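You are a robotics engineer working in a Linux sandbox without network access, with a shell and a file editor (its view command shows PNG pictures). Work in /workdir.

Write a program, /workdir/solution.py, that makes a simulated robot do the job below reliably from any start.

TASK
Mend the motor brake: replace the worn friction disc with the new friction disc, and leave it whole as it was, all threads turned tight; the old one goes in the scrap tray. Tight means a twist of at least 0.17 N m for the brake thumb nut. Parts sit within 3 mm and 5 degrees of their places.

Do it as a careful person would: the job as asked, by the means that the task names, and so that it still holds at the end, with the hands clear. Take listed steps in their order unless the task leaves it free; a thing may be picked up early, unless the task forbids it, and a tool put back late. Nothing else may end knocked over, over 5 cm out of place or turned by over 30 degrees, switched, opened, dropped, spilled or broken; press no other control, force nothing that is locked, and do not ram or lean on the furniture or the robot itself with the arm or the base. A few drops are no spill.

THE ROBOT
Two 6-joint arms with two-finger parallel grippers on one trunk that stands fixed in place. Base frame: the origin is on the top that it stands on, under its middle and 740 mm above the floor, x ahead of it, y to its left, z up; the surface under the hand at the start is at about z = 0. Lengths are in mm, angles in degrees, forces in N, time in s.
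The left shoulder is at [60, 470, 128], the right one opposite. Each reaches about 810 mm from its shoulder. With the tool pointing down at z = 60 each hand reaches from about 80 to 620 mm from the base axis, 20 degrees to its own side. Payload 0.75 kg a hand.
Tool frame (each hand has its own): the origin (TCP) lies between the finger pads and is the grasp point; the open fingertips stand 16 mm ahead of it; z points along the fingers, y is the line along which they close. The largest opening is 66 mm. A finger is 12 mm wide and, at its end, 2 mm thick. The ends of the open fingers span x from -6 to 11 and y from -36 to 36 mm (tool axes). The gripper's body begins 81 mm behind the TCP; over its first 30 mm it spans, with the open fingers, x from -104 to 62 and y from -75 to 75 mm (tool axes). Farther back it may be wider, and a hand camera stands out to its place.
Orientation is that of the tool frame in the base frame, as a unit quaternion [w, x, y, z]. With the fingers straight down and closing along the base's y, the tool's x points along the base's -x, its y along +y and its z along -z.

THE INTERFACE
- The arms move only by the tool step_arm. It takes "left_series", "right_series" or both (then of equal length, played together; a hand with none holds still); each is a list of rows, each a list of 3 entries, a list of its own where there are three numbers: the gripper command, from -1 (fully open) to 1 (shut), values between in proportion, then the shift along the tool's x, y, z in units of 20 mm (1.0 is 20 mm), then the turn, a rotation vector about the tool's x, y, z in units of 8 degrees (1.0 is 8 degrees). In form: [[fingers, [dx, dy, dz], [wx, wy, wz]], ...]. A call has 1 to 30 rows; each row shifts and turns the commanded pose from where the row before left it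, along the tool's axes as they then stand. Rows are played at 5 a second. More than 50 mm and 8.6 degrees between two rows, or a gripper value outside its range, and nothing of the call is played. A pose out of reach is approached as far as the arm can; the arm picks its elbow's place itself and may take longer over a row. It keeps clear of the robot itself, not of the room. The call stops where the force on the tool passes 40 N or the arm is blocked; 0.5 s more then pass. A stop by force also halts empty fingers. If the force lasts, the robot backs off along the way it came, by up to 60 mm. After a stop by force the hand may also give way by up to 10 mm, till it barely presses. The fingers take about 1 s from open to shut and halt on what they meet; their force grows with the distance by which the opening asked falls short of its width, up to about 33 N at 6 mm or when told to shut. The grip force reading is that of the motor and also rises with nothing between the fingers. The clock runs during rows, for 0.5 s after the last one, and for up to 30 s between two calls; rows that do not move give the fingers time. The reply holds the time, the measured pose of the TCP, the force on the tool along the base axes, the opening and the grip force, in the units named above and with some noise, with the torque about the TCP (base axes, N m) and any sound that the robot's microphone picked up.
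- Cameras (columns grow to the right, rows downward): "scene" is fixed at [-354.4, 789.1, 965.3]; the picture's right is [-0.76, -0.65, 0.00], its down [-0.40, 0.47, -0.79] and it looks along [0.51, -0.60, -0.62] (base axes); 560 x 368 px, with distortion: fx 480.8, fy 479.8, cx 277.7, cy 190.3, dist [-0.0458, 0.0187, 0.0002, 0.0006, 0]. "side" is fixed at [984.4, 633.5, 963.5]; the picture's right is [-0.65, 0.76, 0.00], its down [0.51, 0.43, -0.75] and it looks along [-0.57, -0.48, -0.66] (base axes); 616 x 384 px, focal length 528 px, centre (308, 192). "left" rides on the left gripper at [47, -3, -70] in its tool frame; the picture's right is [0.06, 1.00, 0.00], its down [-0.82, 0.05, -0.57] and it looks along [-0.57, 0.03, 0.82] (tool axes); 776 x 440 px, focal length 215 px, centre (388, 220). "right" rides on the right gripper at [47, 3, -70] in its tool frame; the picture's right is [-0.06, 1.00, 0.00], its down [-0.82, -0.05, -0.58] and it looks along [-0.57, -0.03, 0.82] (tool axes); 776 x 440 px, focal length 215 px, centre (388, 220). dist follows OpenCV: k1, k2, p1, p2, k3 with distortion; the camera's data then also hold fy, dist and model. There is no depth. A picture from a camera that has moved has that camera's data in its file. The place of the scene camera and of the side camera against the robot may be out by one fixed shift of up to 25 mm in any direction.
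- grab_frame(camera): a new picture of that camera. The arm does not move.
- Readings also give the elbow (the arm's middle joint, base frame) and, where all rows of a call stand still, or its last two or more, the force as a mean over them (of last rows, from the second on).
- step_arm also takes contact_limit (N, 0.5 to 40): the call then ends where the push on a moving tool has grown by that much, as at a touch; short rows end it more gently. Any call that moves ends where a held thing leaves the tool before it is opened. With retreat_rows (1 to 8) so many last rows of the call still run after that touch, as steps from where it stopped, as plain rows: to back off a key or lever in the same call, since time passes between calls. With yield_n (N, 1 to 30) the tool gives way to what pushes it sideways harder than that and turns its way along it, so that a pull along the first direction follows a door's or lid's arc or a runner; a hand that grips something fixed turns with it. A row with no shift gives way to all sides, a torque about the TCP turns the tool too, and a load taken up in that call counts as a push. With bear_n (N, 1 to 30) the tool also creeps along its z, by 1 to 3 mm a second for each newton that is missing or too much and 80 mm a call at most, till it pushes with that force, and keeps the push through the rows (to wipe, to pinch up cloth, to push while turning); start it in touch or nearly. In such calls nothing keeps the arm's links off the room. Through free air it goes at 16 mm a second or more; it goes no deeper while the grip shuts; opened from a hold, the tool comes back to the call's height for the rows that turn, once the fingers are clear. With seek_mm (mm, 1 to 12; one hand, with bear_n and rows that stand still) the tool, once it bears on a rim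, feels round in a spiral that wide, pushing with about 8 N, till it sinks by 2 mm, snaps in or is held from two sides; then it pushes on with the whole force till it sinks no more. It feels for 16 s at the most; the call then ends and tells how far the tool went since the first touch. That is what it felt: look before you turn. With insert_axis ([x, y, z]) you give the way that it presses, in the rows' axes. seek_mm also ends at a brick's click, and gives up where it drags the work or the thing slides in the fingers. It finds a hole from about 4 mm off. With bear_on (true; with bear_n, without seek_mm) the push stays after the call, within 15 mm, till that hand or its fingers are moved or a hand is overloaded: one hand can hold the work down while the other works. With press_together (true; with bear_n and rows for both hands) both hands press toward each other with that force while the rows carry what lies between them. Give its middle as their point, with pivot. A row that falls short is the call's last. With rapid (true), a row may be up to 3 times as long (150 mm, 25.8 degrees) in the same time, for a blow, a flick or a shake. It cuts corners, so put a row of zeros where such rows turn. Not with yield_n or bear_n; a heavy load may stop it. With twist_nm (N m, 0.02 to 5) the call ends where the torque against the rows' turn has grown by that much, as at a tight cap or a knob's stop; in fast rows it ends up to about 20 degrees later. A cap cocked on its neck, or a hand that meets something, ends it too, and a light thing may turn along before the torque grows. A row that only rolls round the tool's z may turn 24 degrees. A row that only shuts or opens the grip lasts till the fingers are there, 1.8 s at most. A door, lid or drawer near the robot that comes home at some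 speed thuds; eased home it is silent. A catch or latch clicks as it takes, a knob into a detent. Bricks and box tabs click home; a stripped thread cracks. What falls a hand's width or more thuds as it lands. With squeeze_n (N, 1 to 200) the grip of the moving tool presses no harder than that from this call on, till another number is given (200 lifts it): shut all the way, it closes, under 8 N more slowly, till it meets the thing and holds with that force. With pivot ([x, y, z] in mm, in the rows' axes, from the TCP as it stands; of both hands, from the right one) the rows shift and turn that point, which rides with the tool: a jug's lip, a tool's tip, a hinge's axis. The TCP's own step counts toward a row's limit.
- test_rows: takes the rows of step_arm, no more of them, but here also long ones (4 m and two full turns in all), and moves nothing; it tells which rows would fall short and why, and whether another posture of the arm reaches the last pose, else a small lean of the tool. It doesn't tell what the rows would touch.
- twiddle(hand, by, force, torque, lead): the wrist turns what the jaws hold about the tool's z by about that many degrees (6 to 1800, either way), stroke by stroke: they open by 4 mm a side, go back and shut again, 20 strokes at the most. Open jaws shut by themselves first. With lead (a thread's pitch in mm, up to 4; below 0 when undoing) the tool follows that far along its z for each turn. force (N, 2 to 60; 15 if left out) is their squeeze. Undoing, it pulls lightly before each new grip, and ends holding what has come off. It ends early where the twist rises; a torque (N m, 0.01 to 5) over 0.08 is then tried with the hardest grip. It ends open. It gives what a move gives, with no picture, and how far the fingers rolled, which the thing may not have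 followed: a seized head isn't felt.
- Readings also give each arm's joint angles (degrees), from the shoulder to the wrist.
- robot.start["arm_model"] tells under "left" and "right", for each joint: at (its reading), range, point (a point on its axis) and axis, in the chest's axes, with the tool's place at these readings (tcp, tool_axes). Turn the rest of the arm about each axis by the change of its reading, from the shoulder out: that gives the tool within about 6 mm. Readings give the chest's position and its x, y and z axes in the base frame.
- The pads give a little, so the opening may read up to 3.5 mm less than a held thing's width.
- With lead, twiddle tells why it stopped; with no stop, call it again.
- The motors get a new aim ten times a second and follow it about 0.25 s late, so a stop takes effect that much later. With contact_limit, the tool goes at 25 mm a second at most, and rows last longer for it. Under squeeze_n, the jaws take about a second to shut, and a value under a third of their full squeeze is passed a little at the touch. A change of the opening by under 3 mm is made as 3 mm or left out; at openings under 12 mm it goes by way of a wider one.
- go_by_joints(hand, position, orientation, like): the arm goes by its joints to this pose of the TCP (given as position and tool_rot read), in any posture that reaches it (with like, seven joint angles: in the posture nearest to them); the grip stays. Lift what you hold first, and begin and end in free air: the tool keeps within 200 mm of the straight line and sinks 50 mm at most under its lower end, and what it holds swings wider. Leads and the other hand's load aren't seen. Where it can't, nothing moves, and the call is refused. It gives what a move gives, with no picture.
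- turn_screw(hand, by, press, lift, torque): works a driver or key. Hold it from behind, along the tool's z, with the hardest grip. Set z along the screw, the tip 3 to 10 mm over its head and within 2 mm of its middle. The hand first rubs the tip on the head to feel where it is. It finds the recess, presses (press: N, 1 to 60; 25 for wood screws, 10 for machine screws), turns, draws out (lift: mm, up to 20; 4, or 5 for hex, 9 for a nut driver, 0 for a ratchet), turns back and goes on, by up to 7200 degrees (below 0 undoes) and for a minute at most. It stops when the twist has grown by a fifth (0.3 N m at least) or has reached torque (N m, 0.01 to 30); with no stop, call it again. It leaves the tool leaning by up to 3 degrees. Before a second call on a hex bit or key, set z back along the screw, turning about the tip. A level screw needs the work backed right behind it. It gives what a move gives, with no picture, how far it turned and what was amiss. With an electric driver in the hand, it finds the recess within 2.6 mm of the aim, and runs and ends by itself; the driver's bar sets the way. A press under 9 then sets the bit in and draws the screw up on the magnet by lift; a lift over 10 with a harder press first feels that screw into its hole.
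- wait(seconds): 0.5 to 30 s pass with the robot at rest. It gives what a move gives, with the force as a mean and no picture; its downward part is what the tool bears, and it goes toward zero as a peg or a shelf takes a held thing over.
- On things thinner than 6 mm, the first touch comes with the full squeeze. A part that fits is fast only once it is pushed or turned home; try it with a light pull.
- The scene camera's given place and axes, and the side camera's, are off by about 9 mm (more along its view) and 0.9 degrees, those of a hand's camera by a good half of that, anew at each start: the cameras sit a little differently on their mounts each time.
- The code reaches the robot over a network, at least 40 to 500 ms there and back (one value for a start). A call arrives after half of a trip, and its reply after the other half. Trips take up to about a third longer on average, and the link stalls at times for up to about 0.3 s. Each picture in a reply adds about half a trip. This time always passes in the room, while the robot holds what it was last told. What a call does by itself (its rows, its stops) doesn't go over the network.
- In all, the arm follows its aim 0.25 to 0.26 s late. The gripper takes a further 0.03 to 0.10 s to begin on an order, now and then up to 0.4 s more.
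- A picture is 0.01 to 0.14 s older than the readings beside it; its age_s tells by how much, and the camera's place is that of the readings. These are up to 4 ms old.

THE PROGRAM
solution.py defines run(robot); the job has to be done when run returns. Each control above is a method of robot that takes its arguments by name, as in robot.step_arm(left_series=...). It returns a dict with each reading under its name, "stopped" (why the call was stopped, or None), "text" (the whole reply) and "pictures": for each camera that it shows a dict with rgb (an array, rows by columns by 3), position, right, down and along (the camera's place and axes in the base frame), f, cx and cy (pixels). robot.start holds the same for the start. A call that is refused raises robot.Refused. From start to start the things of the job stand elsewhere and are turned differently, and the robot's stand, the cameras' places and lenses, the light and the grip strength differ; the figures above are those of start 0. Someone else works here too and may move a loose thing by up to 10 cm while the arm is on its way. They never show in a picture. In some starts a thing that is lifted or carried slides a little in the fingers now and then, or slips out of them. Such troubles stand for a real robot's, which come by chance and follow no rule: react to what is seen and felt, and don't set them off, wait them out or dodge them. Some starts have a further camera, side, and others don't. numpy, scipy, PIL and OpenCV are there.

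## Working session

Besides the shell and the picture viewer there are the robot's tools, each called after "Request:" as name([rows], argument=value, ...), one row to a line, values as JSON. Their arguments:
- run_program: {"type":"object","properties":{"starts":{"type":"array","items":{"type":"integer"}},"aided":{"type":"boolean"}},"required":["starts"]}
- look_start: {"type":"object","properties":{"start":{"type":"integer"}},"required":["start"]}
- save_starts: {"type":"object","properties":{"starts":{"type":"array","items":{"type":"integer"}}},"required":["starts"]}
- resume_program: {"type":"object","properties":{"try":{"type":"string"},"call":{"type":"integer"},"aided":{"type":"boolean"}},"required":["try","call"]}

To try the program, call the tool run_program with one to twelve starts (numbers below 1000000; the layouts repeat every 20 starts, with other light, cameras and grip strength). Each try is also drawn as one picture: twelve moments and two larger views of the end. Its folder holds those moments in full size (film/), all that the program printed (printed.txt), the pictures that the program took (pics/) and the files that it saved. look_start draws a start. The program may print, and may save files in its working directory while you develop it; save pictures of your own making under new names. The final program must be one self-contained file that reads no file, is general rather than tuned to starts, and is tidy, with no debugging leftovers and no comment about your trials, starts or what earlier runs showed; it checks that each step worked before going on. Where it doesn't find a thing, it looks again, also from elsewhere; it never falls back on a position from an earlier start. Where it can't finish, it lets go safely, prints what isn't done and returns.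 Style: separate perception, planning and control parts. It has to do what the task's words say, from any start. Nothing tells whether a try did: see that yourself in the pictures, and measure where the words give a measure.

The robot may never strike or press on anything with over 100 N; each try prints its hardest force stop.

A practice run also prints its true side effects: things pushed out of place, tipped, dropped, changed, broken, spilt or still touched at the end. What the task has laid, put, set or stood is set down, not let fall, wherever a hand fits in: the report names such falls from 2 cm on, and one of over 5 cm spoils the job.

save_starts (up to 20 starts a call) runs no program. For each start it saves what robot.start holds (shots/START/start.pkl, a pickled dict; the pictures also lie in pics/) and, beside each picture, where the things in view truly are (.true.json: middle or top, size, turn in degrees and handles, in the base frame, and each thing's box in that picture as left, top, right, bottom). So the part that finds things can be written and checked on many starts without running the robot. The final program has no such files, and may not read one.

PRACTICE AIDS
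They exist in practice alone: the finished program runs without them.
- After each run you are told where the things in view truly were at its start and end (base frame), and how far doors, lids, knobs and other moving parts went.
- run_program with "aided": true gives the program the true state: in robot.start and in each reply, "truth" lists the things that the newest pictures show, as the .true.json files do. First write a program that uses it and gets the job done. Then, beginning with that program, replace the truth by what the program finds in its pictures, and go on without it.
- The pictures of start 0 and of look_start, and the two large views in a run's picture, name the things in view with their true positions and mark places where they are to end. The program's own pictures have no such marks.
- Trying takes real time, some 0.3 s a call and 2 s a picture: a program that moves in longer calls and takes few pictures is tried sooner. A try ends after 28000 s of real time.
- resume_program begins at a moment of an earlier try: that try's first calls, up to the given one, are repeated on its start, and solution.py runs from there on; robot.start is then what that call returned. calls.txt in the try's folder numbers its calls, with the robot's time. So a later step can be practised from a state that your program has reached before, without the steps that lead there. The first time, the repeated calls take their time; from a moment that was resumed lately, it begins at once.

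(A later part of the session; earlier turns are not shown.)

```bash
cd /workdir; ls; cat kin.py; cat vis.py
```

```text
ba1.py
ba2.pkl
ba2.py
base_lib.py
ctl.py
exp1.py
exp2.py
exp3.py
exp4.py
exp5.py
exp6.py
exp7.py
fing.pkl
fing.py
kin.py
mont.py
pics
runs
shots
solution.py
start0
v
vis.py
import numpy as np
from scipy.spatial.transform import Rotation as Rot
np.set_printoptions(precision=2, suppress=True, linewidth=200)
def q2R(q): return Rot.from_quat([q[1],q[2],q[3],q[0]]).as_matrix()
def mkT(R,p):
    T=np.eye(4);T[:3,:3]=R;T[:3,3]=p;return T
IDX=[0,1,3,4,5,6]
class Chain:
    def __init__(s,start,hand):
        m=start['arm_model'][hand]; c=np.array(start['chest position'])
        s.at=np.array(m['at'])[IDX]; s.pt=np.array(m['point'])[IDX]+c; s.ax=np.array(m['axis'])[IDX]
        s.ax/=np.linalg.norm(s.ax,axis=1)[:,None]
        s.T0=mkT(Rot.from_matrix(np.array(m['tool_axes']).T).as_matrix(),np.array(m['tcp'])+c)
    def fk(s,q):
        T=np.eye(4);A=[];P=[]
        for i in range(6):
            A.append(T[:3,:3]@s.ax[i]);P.append(T[:3,:3]@s.pt[i]+T[:3,3])
            R=Rot.from_rotvec(s.ax[i]*np.radians(q[i]-s.at[i])).as_matrix()
            T=T@mkT(R,s.pt[i]-R@s.pt[i])
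        T=T@s.T0;A=np.array(A);P=np.array(P)
        J=np.vstack([np.cross(A,T[:3,3]-P).T*np.pi/180,A.T])
        return T,J
    def ik(s,T,q):
        q=np.array(q,float)
        for _ in range(30):
            Tq,J=s.fk(q)
            e=np.r_[T[:3,3]-Tq[:3,3],Rot.from_matrix(T[:3,:3]@Tq[:3,:3].T).as_rotvec(degrees=True)]
            if np.abs(e).max()<1e-4:break
            d=np.linalg.solve(J.T@J+1e-6*np.eye(6),J.T@e); q+=d*min(1,15/np.abs(d).max())
        return q
from kin import *
import cv2,pickle
from scipy.ndimage import map_coordinates
def camT(p): return mkT(Rot.from_matrix(np.array([p['right'],p['down'],p['along']]).T).as_matrix(),p['position'])
def toolT(r,h): return mkT(q2R(r[h+'_tool_rot']),r[h+'_position'])
inv=np.linalg.inv
def app(T,P): return P@T[:3,:3].T+T[:3,3]
def tw(d): return mkT(Rot.from_rotvec(d[3:],degrees=True).as_matrix(),d[:3])
def lg(T): return np.r_[T[:3,3],Rot.from_matrix(T[:3,:3]).as_rotvec(degrees=True)]
F,CX,CY=214.7,387.5,219.5
def proj(c): return np.c_[c[:,0]/c[:,2]*F+CX,c[:,1]/c[:,2]*F+CY]
class Cyl:
    def __init__(s,r,z0,z1,x=0,y=0,n=40,use='tbs',solid=True): s.r,s.z0,s.z1,s.c,s.n,s.use,s.solid=r,z0,z1,np.array([x,y],float),n,use,solid
    def edges(s,eye):
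        a=np.arange(s.n)*2*np.pi/s.n;e=np.c_[np.cos(a),np.sin(a)];P=[np.zeros((0,3))];T=[np.zeros((0,3))]
        for k,z in(('t',s.z1),('b',s.z0)):
            if k in s.use:P.append(np.c_[s.c+s.r*e,np.full(s.n,z)]);T.append(np.c_[-e[:,1],e[:,0],0*a])
        if 's' in s.use:
            d=eye[:2]-s.c;b=np.arctan2(d[1],d[0]);g=np.arccos(min(1,s.r/np.hypot(*d)));m=8
            for q in(b-g,b+g):
                P.append(np.c_[np.tile(s.c+s.r*np.array([np.cos(q),np.sin(q)]),(m,1)),s.z0+(s.z1-s.z0)*(np.arange(m)+.5)/m]);T.append(np.tile([0,0,1.],(m,1)))
        return np.vstack(P),np.vstack(T)
    def hit(s,o,d,sh=0.15):
        q=o[:2]-s.c;a=(d[:,:2]**2).sum(1)+1e-12;b=d[:,:2]@q;D=b*b-a*(q@q-(s.r-sh)**2);rt=np.sqrt(np.maximum(D,0))
        dz=np.where(abs(d[:,2])<1e-9,1e-9,d[:,2]);u=(s.z0-o[2])/dz;v=(s.z1-sh-o[2])/dz
        lo=np.maximum((-b-rt)/a,np.minimum(u,v));hi=np.minimum((-b+rt)/a,np.maximum(u,v))
        return np.where((D>0)&(lo<hi)&(hi>0),lo,np.inf)
class Prism:
    def __init__(s,c,z0,z1,n=12,use='tb',solid=True): s.c,s.z0,s.z1,s.n,s.use,s.solid=np.array(c,float),z0,z1,n,use,solid
    def edges(s,eye):
        P=[np.zeros((0,3))];T=[np.zeros((0,3))];t=(np.arange(s.n)+1)/(s.n+1)
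        for a,b in zip(s.c,np.roll(s.c,-1,0)):
            for k,z in(('t',s.z1),('b',s.z0)):
                if k in s.use:P.append(np.c_[a+t[:,None]*(b-a),np.full(s.n,z)]);T.append(np.tile(np.r_[(b-a)/np.linalg.norm(b-a),0],(s.n,1)))
        return np.vstack(P),np.vstack(T)
    def hit(s,o,d,sh=0.15):
        e=np.roll(s.c,-1,0)-s.c;n=np.c_[e[:,1],-e[:,0]];n/=np.linalg.norm(n,axis=1)[:,None]
        N=np.vstack([np.c_[n,0*n[:,0]],[[0,0,1],[0,0,-1]]]);h=np.r_[(n*s.c).sum(1)-sh,s.z1-sh,-s.z0]
        den=d@N.T;den=np.where(abs(den)<1e-9,1e-9,den);t=(h-N@o)/den
        lo=np.where(den<0,t,-np.inf).max(1);hi=np.where(den>0,t,np.inf).min(1)
        return np.where((lo<hi)&(hi>0),lo,np.inf)
def box(x0,x1,y0,y1,z0,z1,**k): return Prism([(x0,y0),(x1,y0),(x1,y1),(x0,y1)],z0,z1,**k)
def ngon(r,n,a0=0,x=0,y=0): a=np.radians(a0)+np.arange(n)*2*np.pi/n;return np.c_[x+r*np.cos(a),y+r*np.sin(a)]
def edges(body,eye):
    E=[s.edges(eye) for s in body];return np.vstack([e[0] for e in E]),np.vstack([e[1] for e in E]),np.concatenate([np.full(len(e[0]),i) for i,e in enumerate(E)])
def visible(body,eye,P):
    ok=np.ones(len(P),bool)
    for s in body:
        if s.solid: ok&=s.hit(eye,P-eye)>0.998
    return ok
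def finger_mask(mount,w):
    m=np.zeros((440,776),np.uint8)
    hulls=[[(8,33,16.5),(-1.7,32.9,16.5),(8,35.5,16.5),(-1.7,35.5,16.5),(-28,40,-58),(10,38,-43),(17,57,-34),(19,62,-45),(-28,60,-58)],
           [(10,38,-38),(17,57,-34),(24,38,-46),(24,76,-46),(26,38,-56),(26,76,-56),(-40,38,-66),(-40,76,-66),(22,38,-66),(22,76,-66)]]
    for sg in(1,-1):
        for h in hulls:
            c=app(inv(mount),(np.array(h,float)+[0,(w-66)/2,0])*[1,sg,1]);c[:,2]=np.maximum(c[:,2],1)
            cv2.fillConvexPoly(m,cv2.convexHull(proj(c).astype(np.int32)),1)
    return m
def prep(rgb): return cv2.GaussianBlur(rgb.astype(np.float32),(0,0),0.6)
def samp(im,u): return cv2.remap(im,u[...,0].astype(np.float32),u[...,1].astype(np.float32),cv2.INTER_CUBIC,borderMode=cv2.BORDER_REPLICATE)
def strength(im,u,n,R,st=0.25):
    s=np.arange(-R-1,R+1.01,st);t=np.c_[-n[:,1],n[:,0]]
    p=sum(samp(im,u[:,None]+s[None,:,None]*n[:,None]+k*t[:,None]) for k in(-1,0,1))/3
    return s[2:-2],np.linalg.norm(p[:,4:]-p[:,:-4],axis=2)
def nearest(im,u,n,R,sig):
    s,g=strength(im,u,n,R)
    pk=np.zeros_like(g,bool);pk[:,1:-1]=(g[:,1:-1]>=g[:,:-2])&(g[:,1:-1]>g[:,2:])
    sc=pk*g/(g+25)*np.exp(-.5*(s/sig)**2);k=np.clip(sc.argmax(1),1,len(s)-2);i=np.arange(len(k))
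    a,b,c=g[i,k-1],g[i,k],g[i,k+1]
    return s[k]+0.25*np.clip(0.5*(a-c)/np.minimum(a-2*b+c,-1e-6),-1,1),np.where(sc.max(1)>0,b,0)
def outline(body,T,mask,occ=()):
    eye=inv(T)[:3,3];P,Tn,ids=edges(body,eye);c=app(T,P);u=proj(c);t=proj(app(T,P+.01*Tn))-u;t/=np.linalg.norm(t,axis=1)[:,None]+1e-12
    ok=visible(body,eye,P)&(c[:,2]>5)&(u[:,0]>3)&(u[:,0]<772)&(u[:,1]>3)&(u[:,1]<436)
    for b,Tb in occ: ok&=visible(b,inv(Tb)[:3,3],app(inv(Tb),c))
    ui=np.clip(np.round(u).astype(int),0,[775,439]);ok&=mask[ui[:,1],ui[:,0]]==0
    return P,u,np.c_[-t[:,1],t[:,0]],ok,ids
def shift(im,u,n,R):
    gx=cv2.Sobel(im,-1,1,0)/8;gy=cv2.Sobel(im,-1,0,1)/8
    d=np.stack(np.meshgrid(np.arange(-R,R+1),np.arange(-R,R+1)),-1).reshape(-1,2)
    q=np.clip(np.round(u).astype(int)[None]+d[:,None],0,[775,439])
    g=np.linalg.norm(gx[q[...,1],q[...,0]]*n[None,:,0,None]+gy[q[...,1],q[...,0]]*n[None,:,1,None],axis=2)
    sc=cv2.GaussianBlur((g/(g+15)).mean(1).reshape(2*R+1,-1),(0,0),1.2).ravel()
    return d[sc.argmax()]
def fit(im,body,T,mask,sig=(8,8,8,3,3,3),Rs=(6,5,4,3,3,2,2,2),occ=(),T0=None):
    T0=T if T0 is None else T0
    for R in Rs:
        P,u,n,ok,ids=outline(body,T,mask,occ);P,u,n=P[ok],u[ok],n[ok];off,g=nearest(im,u,n,R,R*.6);m=u+n*off[:,None]
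        for _ in range(3):
            f=lambda d:((proj(app(T@tw(d),P))-m)*n).sum(1);r=f(np.zeros(6));J=np.array([(f(np.eye(6)[k]*1e-3)-r)*1e3 for k in range(6)]).T
            w=g*g/(g*g+150)/(1+(r/(R*.25))**2)/0.7**2;W=np.diag(1/np.array(sig)**2.)
            T=T@tw(-np.linalg.solve(J.T@(J*w[:,None])+W,J.T@(w*r)+W@lg(inv(T0)@T)))
    return T,np.mean((abs(r)<.7)&(g>8))
def overlay(rgb,items,k=3,crop=None):
    im=cv2.resize((255*(rgb[:,:,::-1]/255.)**.7).astype(np.uint8),None,fx=k,fy=k,interpolation=cv2.INTER_CUBIC)
    for u,col in items:
        for p in u:cv2.circle(im,tuple(np.round(((p+.5)*k-.5)*16).astype(int)),20,col,-1,cv2.LINE_AA,4)
    if crop is not None:
        x,y,w,h=crop;x=int(np.clip(x,0,776-w));y=int(np.clip(y,0,440-h));im=im[y*k:(y+h)*k,x*k:(x+w)*k]
    return im[::-1,::-1].copy()
```

```bash
cd /workdir; cat ctl.py; cat exp7.py; cat mont.py
```

```text
LOG=[];MOV=[]
def dump(): pickle.dump(LOG,open('log.pkl','wb'));pickle.dump(MOV,open('mov.pkl','wb'))
def rz(a): return Rot.from_euler('z',a,degrees=True).as_matrix()
def ry(a): return Rot.from_euler('y',a,degrees=True).as_matrix()
DOWN=np.array([[-1,0,0],[0,1,0],[0,0,-1.]])
def pose(p,az=0,tilt=0): return mkT(rz(az)@ry(-tilt)@DOWN,np.array(p,float))
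def between(A,B,t):
    return mkT(A[:3,:3]@Rot.from_rotvec(t*Rot.from_matrix(A[:3,:3].T@B[:3,:3]).as_rotvec()).as_matrix(),A[:3,3]+t*(B[:3,3]-A[:3,3]))
class Arm:
    def __init__(s,robot,h):
        s.r=robot;s.h=h;s.C=Chain(robot.start,h);s.off=np.zeros(6);s.g=-1.
        s.take(robot.start);s.cmd=s.read.copy();s.cq=s.q.copy();s.dir=np.zeros(6)
        s.lead={1:np.array([.15,.6,.1,.15,.5,.4]),-1:np.array([-.15,-1.,-.8,.1,.1,-.1])}
    def take(s,r):
        s.last=r;s.read=toolT(r,s.h);s.q=s.joints(r);s.F=np.array(r[s.h+'_ft_force']);s.w=r[s.h+'_width']
    def joints(s,r):
        q0=np.array(r[s.h+'_joint angles'])[IDX];T,J=s.C.fk(q0)
        e=np.r_[s.read[:3,3]-T[:3,3],Rot.from_matrix(s.read[:3,:3]@T[:3,:3].T).as_rotvec(degrees=True)]
        W=np.diag(1/np.array([.05,.05,.05,.06,.06,.06])**2)
        return q0+np.linalg.solve(J.T@W@J+np.eye(6)/.03**2,J.T@W@e)
    @property
    def T(s): return s.C.fk(s.q+s.off)[0]
    def send(s,poses,**kw):
        rows=[];A=s.cmd
        for B in poses:
            d=lg(inv(A)@B);rows.append([s.g,list(d[:3]/20),list(d[3:]/8)]);A=B
        for i in range(0,len(rows),30):
            s.take(s.r.step_arm(**{s.h+'_series':rows[i:i+30]},**kw))
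            if s.last['stopped']: print('STOP',s.last['stopped']);break
        s.cmd=A;s.cq=s.C.ik(A,s.q)
    def go(s,T,step=25,still=1,dead=.06,tag='',**kw):
        A=s.T;d=lg(inv(A)@T);n=max(1,int(np.ceil(max(np.linalg.norm(d[:3])/step,np.linalg.norm(d[3:])/6))))
        q0=s.q.copy();q=s.q.copy();cq=s.cq.copy();anchor=q.copy();poses=[];moved=np.zeros(6,bool)
        for k in range(1,n+1):
            q=s.C.ik(between(A,T,k/n),q+s.off)-s.off
            m=abs(q-anchor)>dead;s.dir[m]=np.sign(q-anchor)[m];anchor[m]=q[m];moved|=m
            cq=np.where(m,q+np.where(s.dir>0,s.lead[1],s.lead[-1]),cq);poses.append(s.C.fk(cq)[0])
        s.send(poses+poses[-1:]*still,**kw)
        MOV.append((s.h,tag,q0,q,s.cq.copy(),s.q.copy(),s.dir.copy(),moved,s.F.copy()))
        if not s.last['stopped']:
            for j in np.flatnonzero(moved): s.lead[s.dir[j]][j]+=((s.cq-s.q)[j]-s.lead[s.dir[j]][j])*(.8 if abs(q-q0)[j]>1 else .5)
        return s.err(T)
    def err(s,T):
        A=s.T;return np.r_[A[:3,3]-T[:3,3],Rot.from_matrix(A[:3,:3]@T[:3,:3].T).as_rotvec(degrees=True)]
    def fine(s,T,tol=.7,ztol=1.2,n=4,step=25):
        for i in range(n):
            e=s.go(T,step,still=2,tag='fine%d'%i);0
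            if np.hypot(*e[:2])<tol and abs(e[2])<ztol and abs(e[3:]).max()<.8:break
        print('  fine',i,T[:3,3],e,'F',s.F)
    def grip(s,w,**kw):
        s.g=float(np.clip(1-w/33.,-1,1));s.send([s.cmd]*2,**kw);print('grip',s.w,s.last[s.h+'_finger_force'])
    def snap(s,tag,cam=None):
        r=s.r.grab_frame(camera=cam or s.h);p=r['pictures'][cam or s.h]
        LOG.append((tag,cam or s.h,{k:v for k,v in s.last.items() if k not in('pictures','text')},p,r.get('truth')));return p

    def resync(s):
        s.cq=s.q+(s.lead[1]+s.lead[-1])/2;s.cmd=s.C.fk(s.cq)[0]
MN={'left':np.array([[0.06,-0.8166,-0.5741,47.3912],[0.9982,0.0488,0.035,-2.7447],[-0.0005,-0.5751,0.8181,-69.965],[0,0,0,1]]),'right':np.array([[-0.0594,-0.8167,-0.574,47.4465],[0.9982,-0.0487,-0.034,2.7458],[-0.0002,-0.575,0.8181,-69.3965],[0,0,0,1]])}
for h in MN: MN[h][:3,:3]=Rot.from_matrix(MN[h][:3,:3]).as_matrix()
def mount(h,d): return mkT(Rot.from_rotvec(d[3:],degrees=True).as_matrix()@MN[h][:3,:3],MN[h][:3,3]+d[:3])
MT={'left':mount('left',np.array([-2.71,1.54,-0.48,-0.09,0.1,-0.2])),'right':mount('right',np.array([0.71,1.72,-0.42,0.29,0.7,0.38]))}
def brake(parts):
    B=[box(-80.5,80.5,-80.5,80.5,0,6,n=24),Cyl(66.3,6,13.5,n=70,use='tb'),Cyl(52,13,44,use=''),Cyl(55.3,42,50.8,n=70,use='t'),box(50,72.5,-20,20,20,43,n=6,use='t'),box(-58,-50,-20,20,18,40,use='')]
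    for i in(1,-1):
        for j in(1,-1):B+=[Cyl(5.9,6,7,i*68.8,j*68.8,n=12,use='t')]
        B+=[Cyl(4.6,50,75,0,41*i,n=10,use='bs'),Cyl(3,75,114,0,41*i,use='')]
        if 'm' in parts:B+=[Cyl(8.8,76,102,0,41*i,n=14,use='tbs'),box(-7,7,*sorted((20*i,41*i)),67,102,use='')]
        if 'a' in parts:B+=[Cyl(9.7,67,75,0,41*i,n=14,use='b')]
        if '+-'[i<0] in parts:B+=[Cyl(12,105.3,116,0,41*i,n=16)]
    B+=[Cyl(8,50,138,use=''),Cyl(25,50,67 if 'd' in parts else 58,use='')]
    if 'f' in parts:B+=[Cyl(13,125,154,n=20,use='ts'),Cyl(52.2,122,125,n=70,use='tb')]
    if 'm' in parts:B+=[Cyl(29.2,76,102,use='tbs')]
    if 'a' in parts:B+=[Cyl(29.2,67,75,use='tbs')]
    return B
def look(A,WB,parts,tag,first=False):
    p=A.snap(tag);h=A.h;im=prep(p['rgb']);mk=cv2.dilate(finger_mask(MT[h],A.w),np.ones((7,7)));B=brake(parts)
    q=A.C.ik(camT(p)@inv(MN[h]),A.q);T=inv(A.C.fk(q+A.off)[0]@MT[h])@WB
    if first:
        P,u,n,ok,ids=outline(B,T,mk);d=shift(im,u[ok],n[ok],30);T=tw(np.r_[0,0,0,-d[1]/F*57.3,d[0]/F*57.3,0])@T
        T,ql=fit(im,B,T,mk,Rs=(10,10,8,8,6,6,5,4,3,3,2,2))
    else: T,ql=fit(im,B,T,mk,sig=(2,2,2,.5,.5,.5),Rs=(5,4,3,3,2,2))
    tool=WB@inv(T)@inv(MT[h]);print('look',tag,'q %.2f'%ql,'pred-true',np.r_[A.C.fk(q+A.off)[0][:3,3]-tool[:3,3]],end=' ');A.off=A.C.ik(tool,q+A.off)-q;print('off',A.off)
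    LOG[-1]+=(dict(tool=tool,parts=parts),)
def show(r): print('   ',r['stopped'],[l for l in r['text'].split('\n') if not any(k in l for k in('elbow','chest','angles','tool_rot','allow'))])
def where(r,*names):
    for t in r.get('truth') or []:
        if any(n in t['name'] for n in names):print('    truth',t['name'],t['centre'],t['yaw'],t['tilt'],t['foot_top_z'])
def G(w): return float(np.clip(1-w/33.,-1,1))
def roll(A,deg,g=None,**kw):
    n=int(np.ceil(abs(deg)/23));g=A.g if g is None else g
    return [[g,[0,0,0],[0,0,deg/n/8]]]*n+[[g,[0,0,0],[0,0,0]]]*2
def raw(A,rows,**kw):
    A.take(A.r.step_arm(**{A.h+'_series':rows},**kw))
    for g,d,w in rows:A.cmd=A.cmd@tw(np.r_[np.array(d)*20,np.array(w)*8])
    A.g=rows[-1][0]
    if A.last['stopped']:
        print('STOP',A.last['stopped'])
        if 'now the measured' in A.last['stopped']:A.cmd=A.read.copy()
    A.cq=A.C.ik(A.cmd,A.q)
Z=lambda g:[[g,[0,0,0],[0,0,0]]]
def fan_off(robot,L,R,B,WB):
    R.go(pose([200,-300,200],90))
    L.go(pose(B+[0,70,190],-90),still=2);look(L,WB,'fmad+-','fan0',True)
    L.fine(pose(B+[0,0,182],-90));look(L,WB,'fmad+-','fan1')
    L.grip(42);L.fine(pose(B+[0,0,152],-90))
    L.grip(0);L.go(pose(B+[0,0,185],-90),step=5)
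    L.go(pose([160,160,185],-90));L.fine(pose([160,160,40],-90));L.go(pose([160,160,27],-90),step=4,still=2)
    L.grip(42);L.go(pose([160,160,90],-90));L.grip(66)
    L.go(pose([160,160,180],-90))
def tz(A): return A.last[A.h+'_ft_torque'][2]
def nut_off(A,B,WB,sg,parts,park):
    az=-90*sg;N=B+[0,41*sg,0]
    A.go(pose(N+[0,49*sg,170],az),still=2);look(A,WB,parts,'nofan',sg<0)
    A.fine(pose(N+[0,0,150],az));look(A,WB,parts,'nut0')
    A.grip(34);A.fine(pose(N+[0,0,122.5],az))
    for i in range(7):
        if i:A.grip(34)
        A.fine(pose(N+[0,0,122.5+i*.85],az-52),n=2)
        raw(A,Z(1)+roll(A,-104,1)+Z(G(34))+roll(A,104,G(34))+Z(1)+roll(A,-104,1));raw(A,Z(G(34))+roll(A,104,G(34))+Z(1)+roll(A,-104,1))
    A.grip(34);A.fine(pose(N+[0,0,128],az));A.grip(0);A.go(pose(N+[0,0,150],az),step=5,still=2);A.snap('nutheld')
    put(A,park,az,13.5+7,34,'nut')
def put(A,park,az,z,w,name):
    A.go(pose(A.T[:3,3]*[1,1,0]+[0,0,180],az));A.go(pose([*park,180],az));A.fine(pose([*park,z+12],az));A.go(pose([*park,z-2],az),step=4,still=2);print('put',A.T[:3,3],A.F)
    A.grip(w);A.go(pose([*park,z+30],az),step=10);A.grip(66);A.snap(name+'parked');where(A.r.grab_frame(camera=A.h),name);A.go(pose([*park,180],az))
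def lift(A,B,WB,az,parts,z,name):
    A.go(pose(B+rz(az)@[-50,0,175],az),still=2);look(A,WB,parts,name+'0')
    A.fine(pose(B+[0,0,150],az));look(A,WB,parts,name+'1')
    A.fine(pose(B+[0,0,z+18],az));look(A,WB,parts,name+'2');A.fine(pose(B+[0,0,z],az));A.grip(0);A.snap(name+'held')
    for h in(10,25,45,65,85):
        print(h,A.go(pose(B+[0,0,z+h],az),step=5,still=2),A.F,A.w);A.snap(name+'up');where(dict(truth=LOG[-1][4]),name)
def run(robot):
    try: go(robot)
    finally: dump()
def go(robot):
    L=Arm(robot,'left'); R=Arm(robot,'right');B=np.array([295,0,0.]);WB=mkT(np.eye(3),B)
    fan_off(robot,L,R,B,WB)
    nut_off(L,B,WB,1,'mad+-',(230,290));L.go(pose([200,300,200],-90))
    nut_off(R,B,WB,-1,'mad-',(180,-200));R.go(pose([200,-300,200],90))
    print('=====')
    lift(L,B,WB,-90,'mad',102,'magnet');put(L,(300,330),-90,26,66,'magnet');L.go(pose([200,300,200],-90))
    lift(R,B,WB,90,'ad',83,'armature');put(R,(150,-120),90,16,66,'armature')
    lift(R,B,WB,90,'d',75,'worn');put(R,(295,-250),90,22,66,'worn')
    for A,sg in((R,-1),(L,1)):
        for az,d,z,t in((90,50,175,0),(90,0,160,0),(90,70,110,0),(45,70,110,10),(0,70,100,0),(130,60,130,0)):
            A.go(pose(A.T[:3,3]*[1,1,0]+[0,0,175],-az*sg));A.go(pose(B+rz(-az*sg)@[-d,0,175],-az*sg,t));A.go(pose(B+rz(-az*sg)@[-d,0,z],-az*sg,t),still=3);look(A,WB,'','bare')
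        A.go(pose(A.T[:3,3]*[1,1,0]+[0,0,180],-90*sg));A.go(pose([200,300*sg,200],-90*sg))
import cv2,numpy as np,pickle,sys
# usage: mont.py run idx,idx,.. [k] [x,y,w,h (flipped coords)] [cols]
import glob
d=sorted(glob.glob(f'runs/{int(sys.argv[1]):03d}_*'))[0];L=pickle.load(open(d+'/log.pkl','rb'))
if len(sys.argv)<3: print([(i,l[0]) for i,l in enumerate(L)]);sys.exit()
k=float(sys.argv[3]) if len(sys.argv)>3 else 1;x,y,w,h=eval(sys.argv[4]) if len(sys.argv)>4 else (0,0,776,440);cols=int(sys.argv[5]) if len(sys.argv)>5 else 2
o=[]
for i in eval(sys.argv[2]+','):
    im=L[i][3]['rgb'][::-1,::-1,::-1][y:y+h,x:x+w];im=cv2.resize((255*(im/255.)**.75).astype(np.uint8),None,fx=k,fy=k,interpolation=cv2.INTER_CUBIC)
    cv2.putText(im,f'{i} {L[i][0]}',(4,16),0,.55,(0,255,255),1);o.append(im)
while len(o)%cols:o.append(o[0]*0)
cv2.imwrite('v/a.png',np.vstack([np.hstack(o[i:i+cols]) for i in range(0,len(o),cols)]))
```

```bash
cd /workdir; python3 mont.py 8 40,41,42,46,47,48 2 260,130,260,290 3
```

```text
(no output)
```

View /workdir/v/a.png

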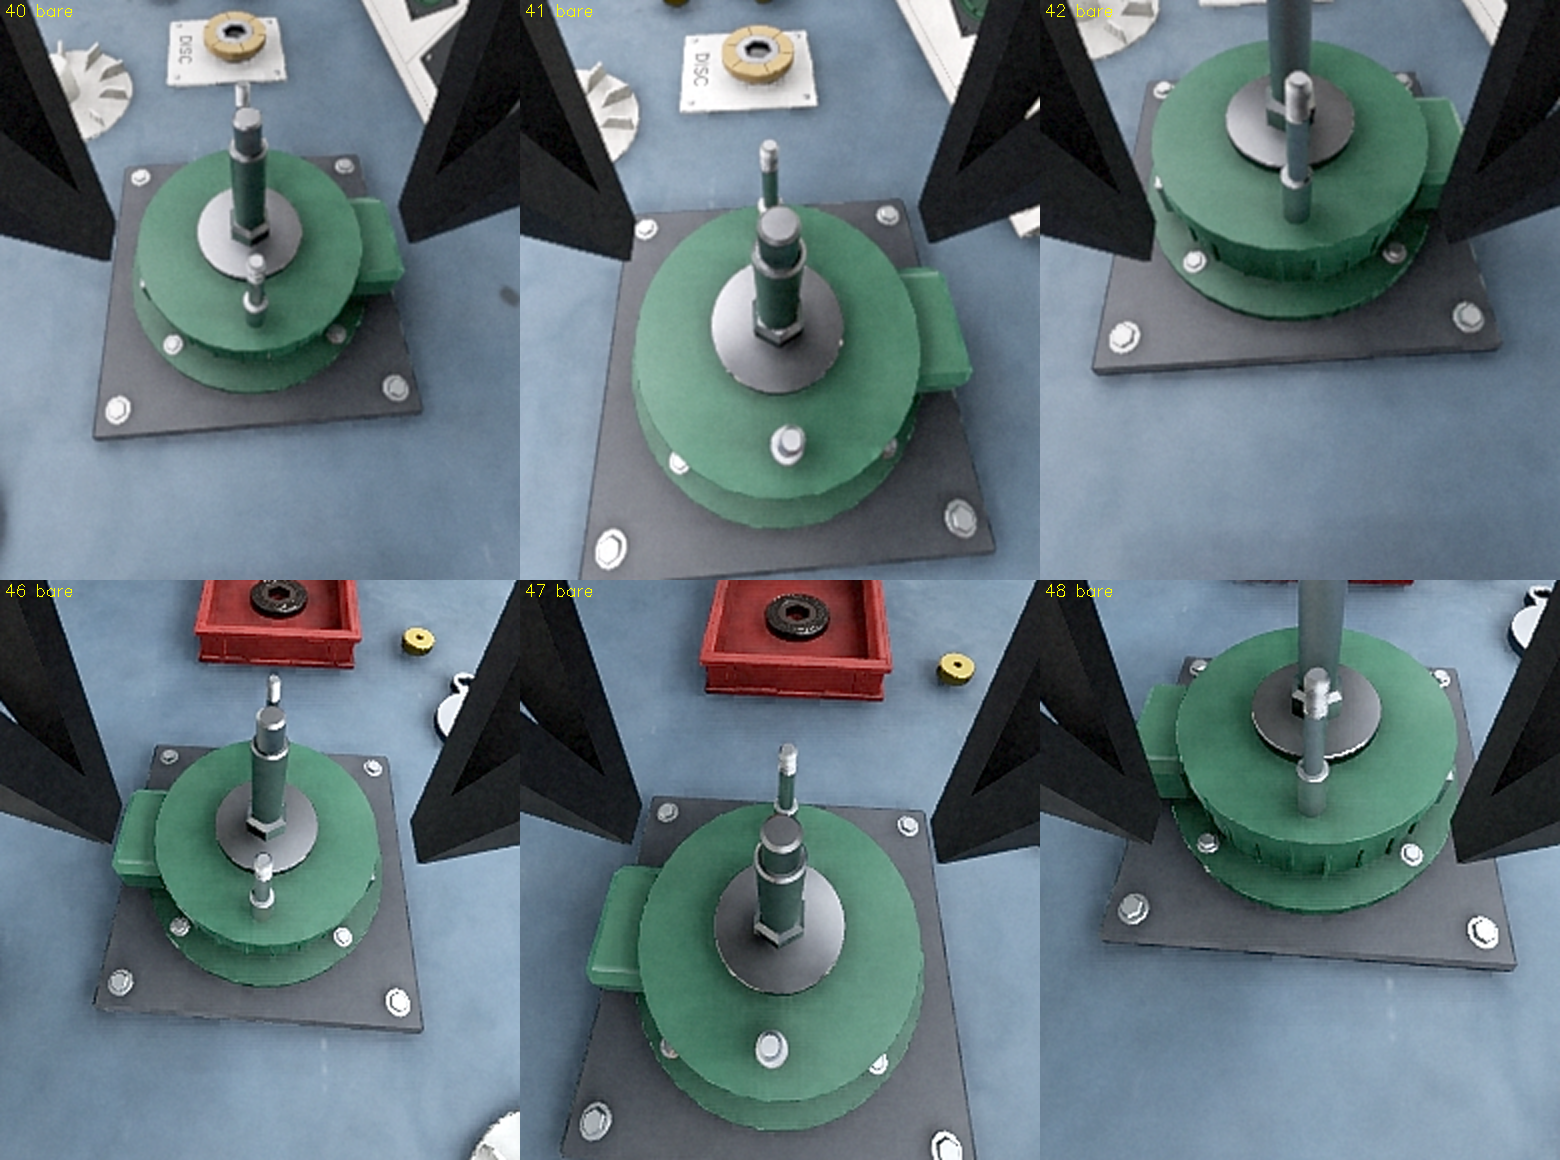

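```bash
cd /workdir; python3 mont.py 8 12,13,16,18,19,4 2 260,130,260,290 3; cp v/a.png v/a1.png; python3 mont.py 8 22,23,26,28,29,5 2 260,130,260,290 3; cp v/a.png v/a2.png; python3 mont.py 8 32,33,35,37,38,39 2 260,130,260,290 3; cp v/a.png v/a3.png
```

```text
(no output)
```

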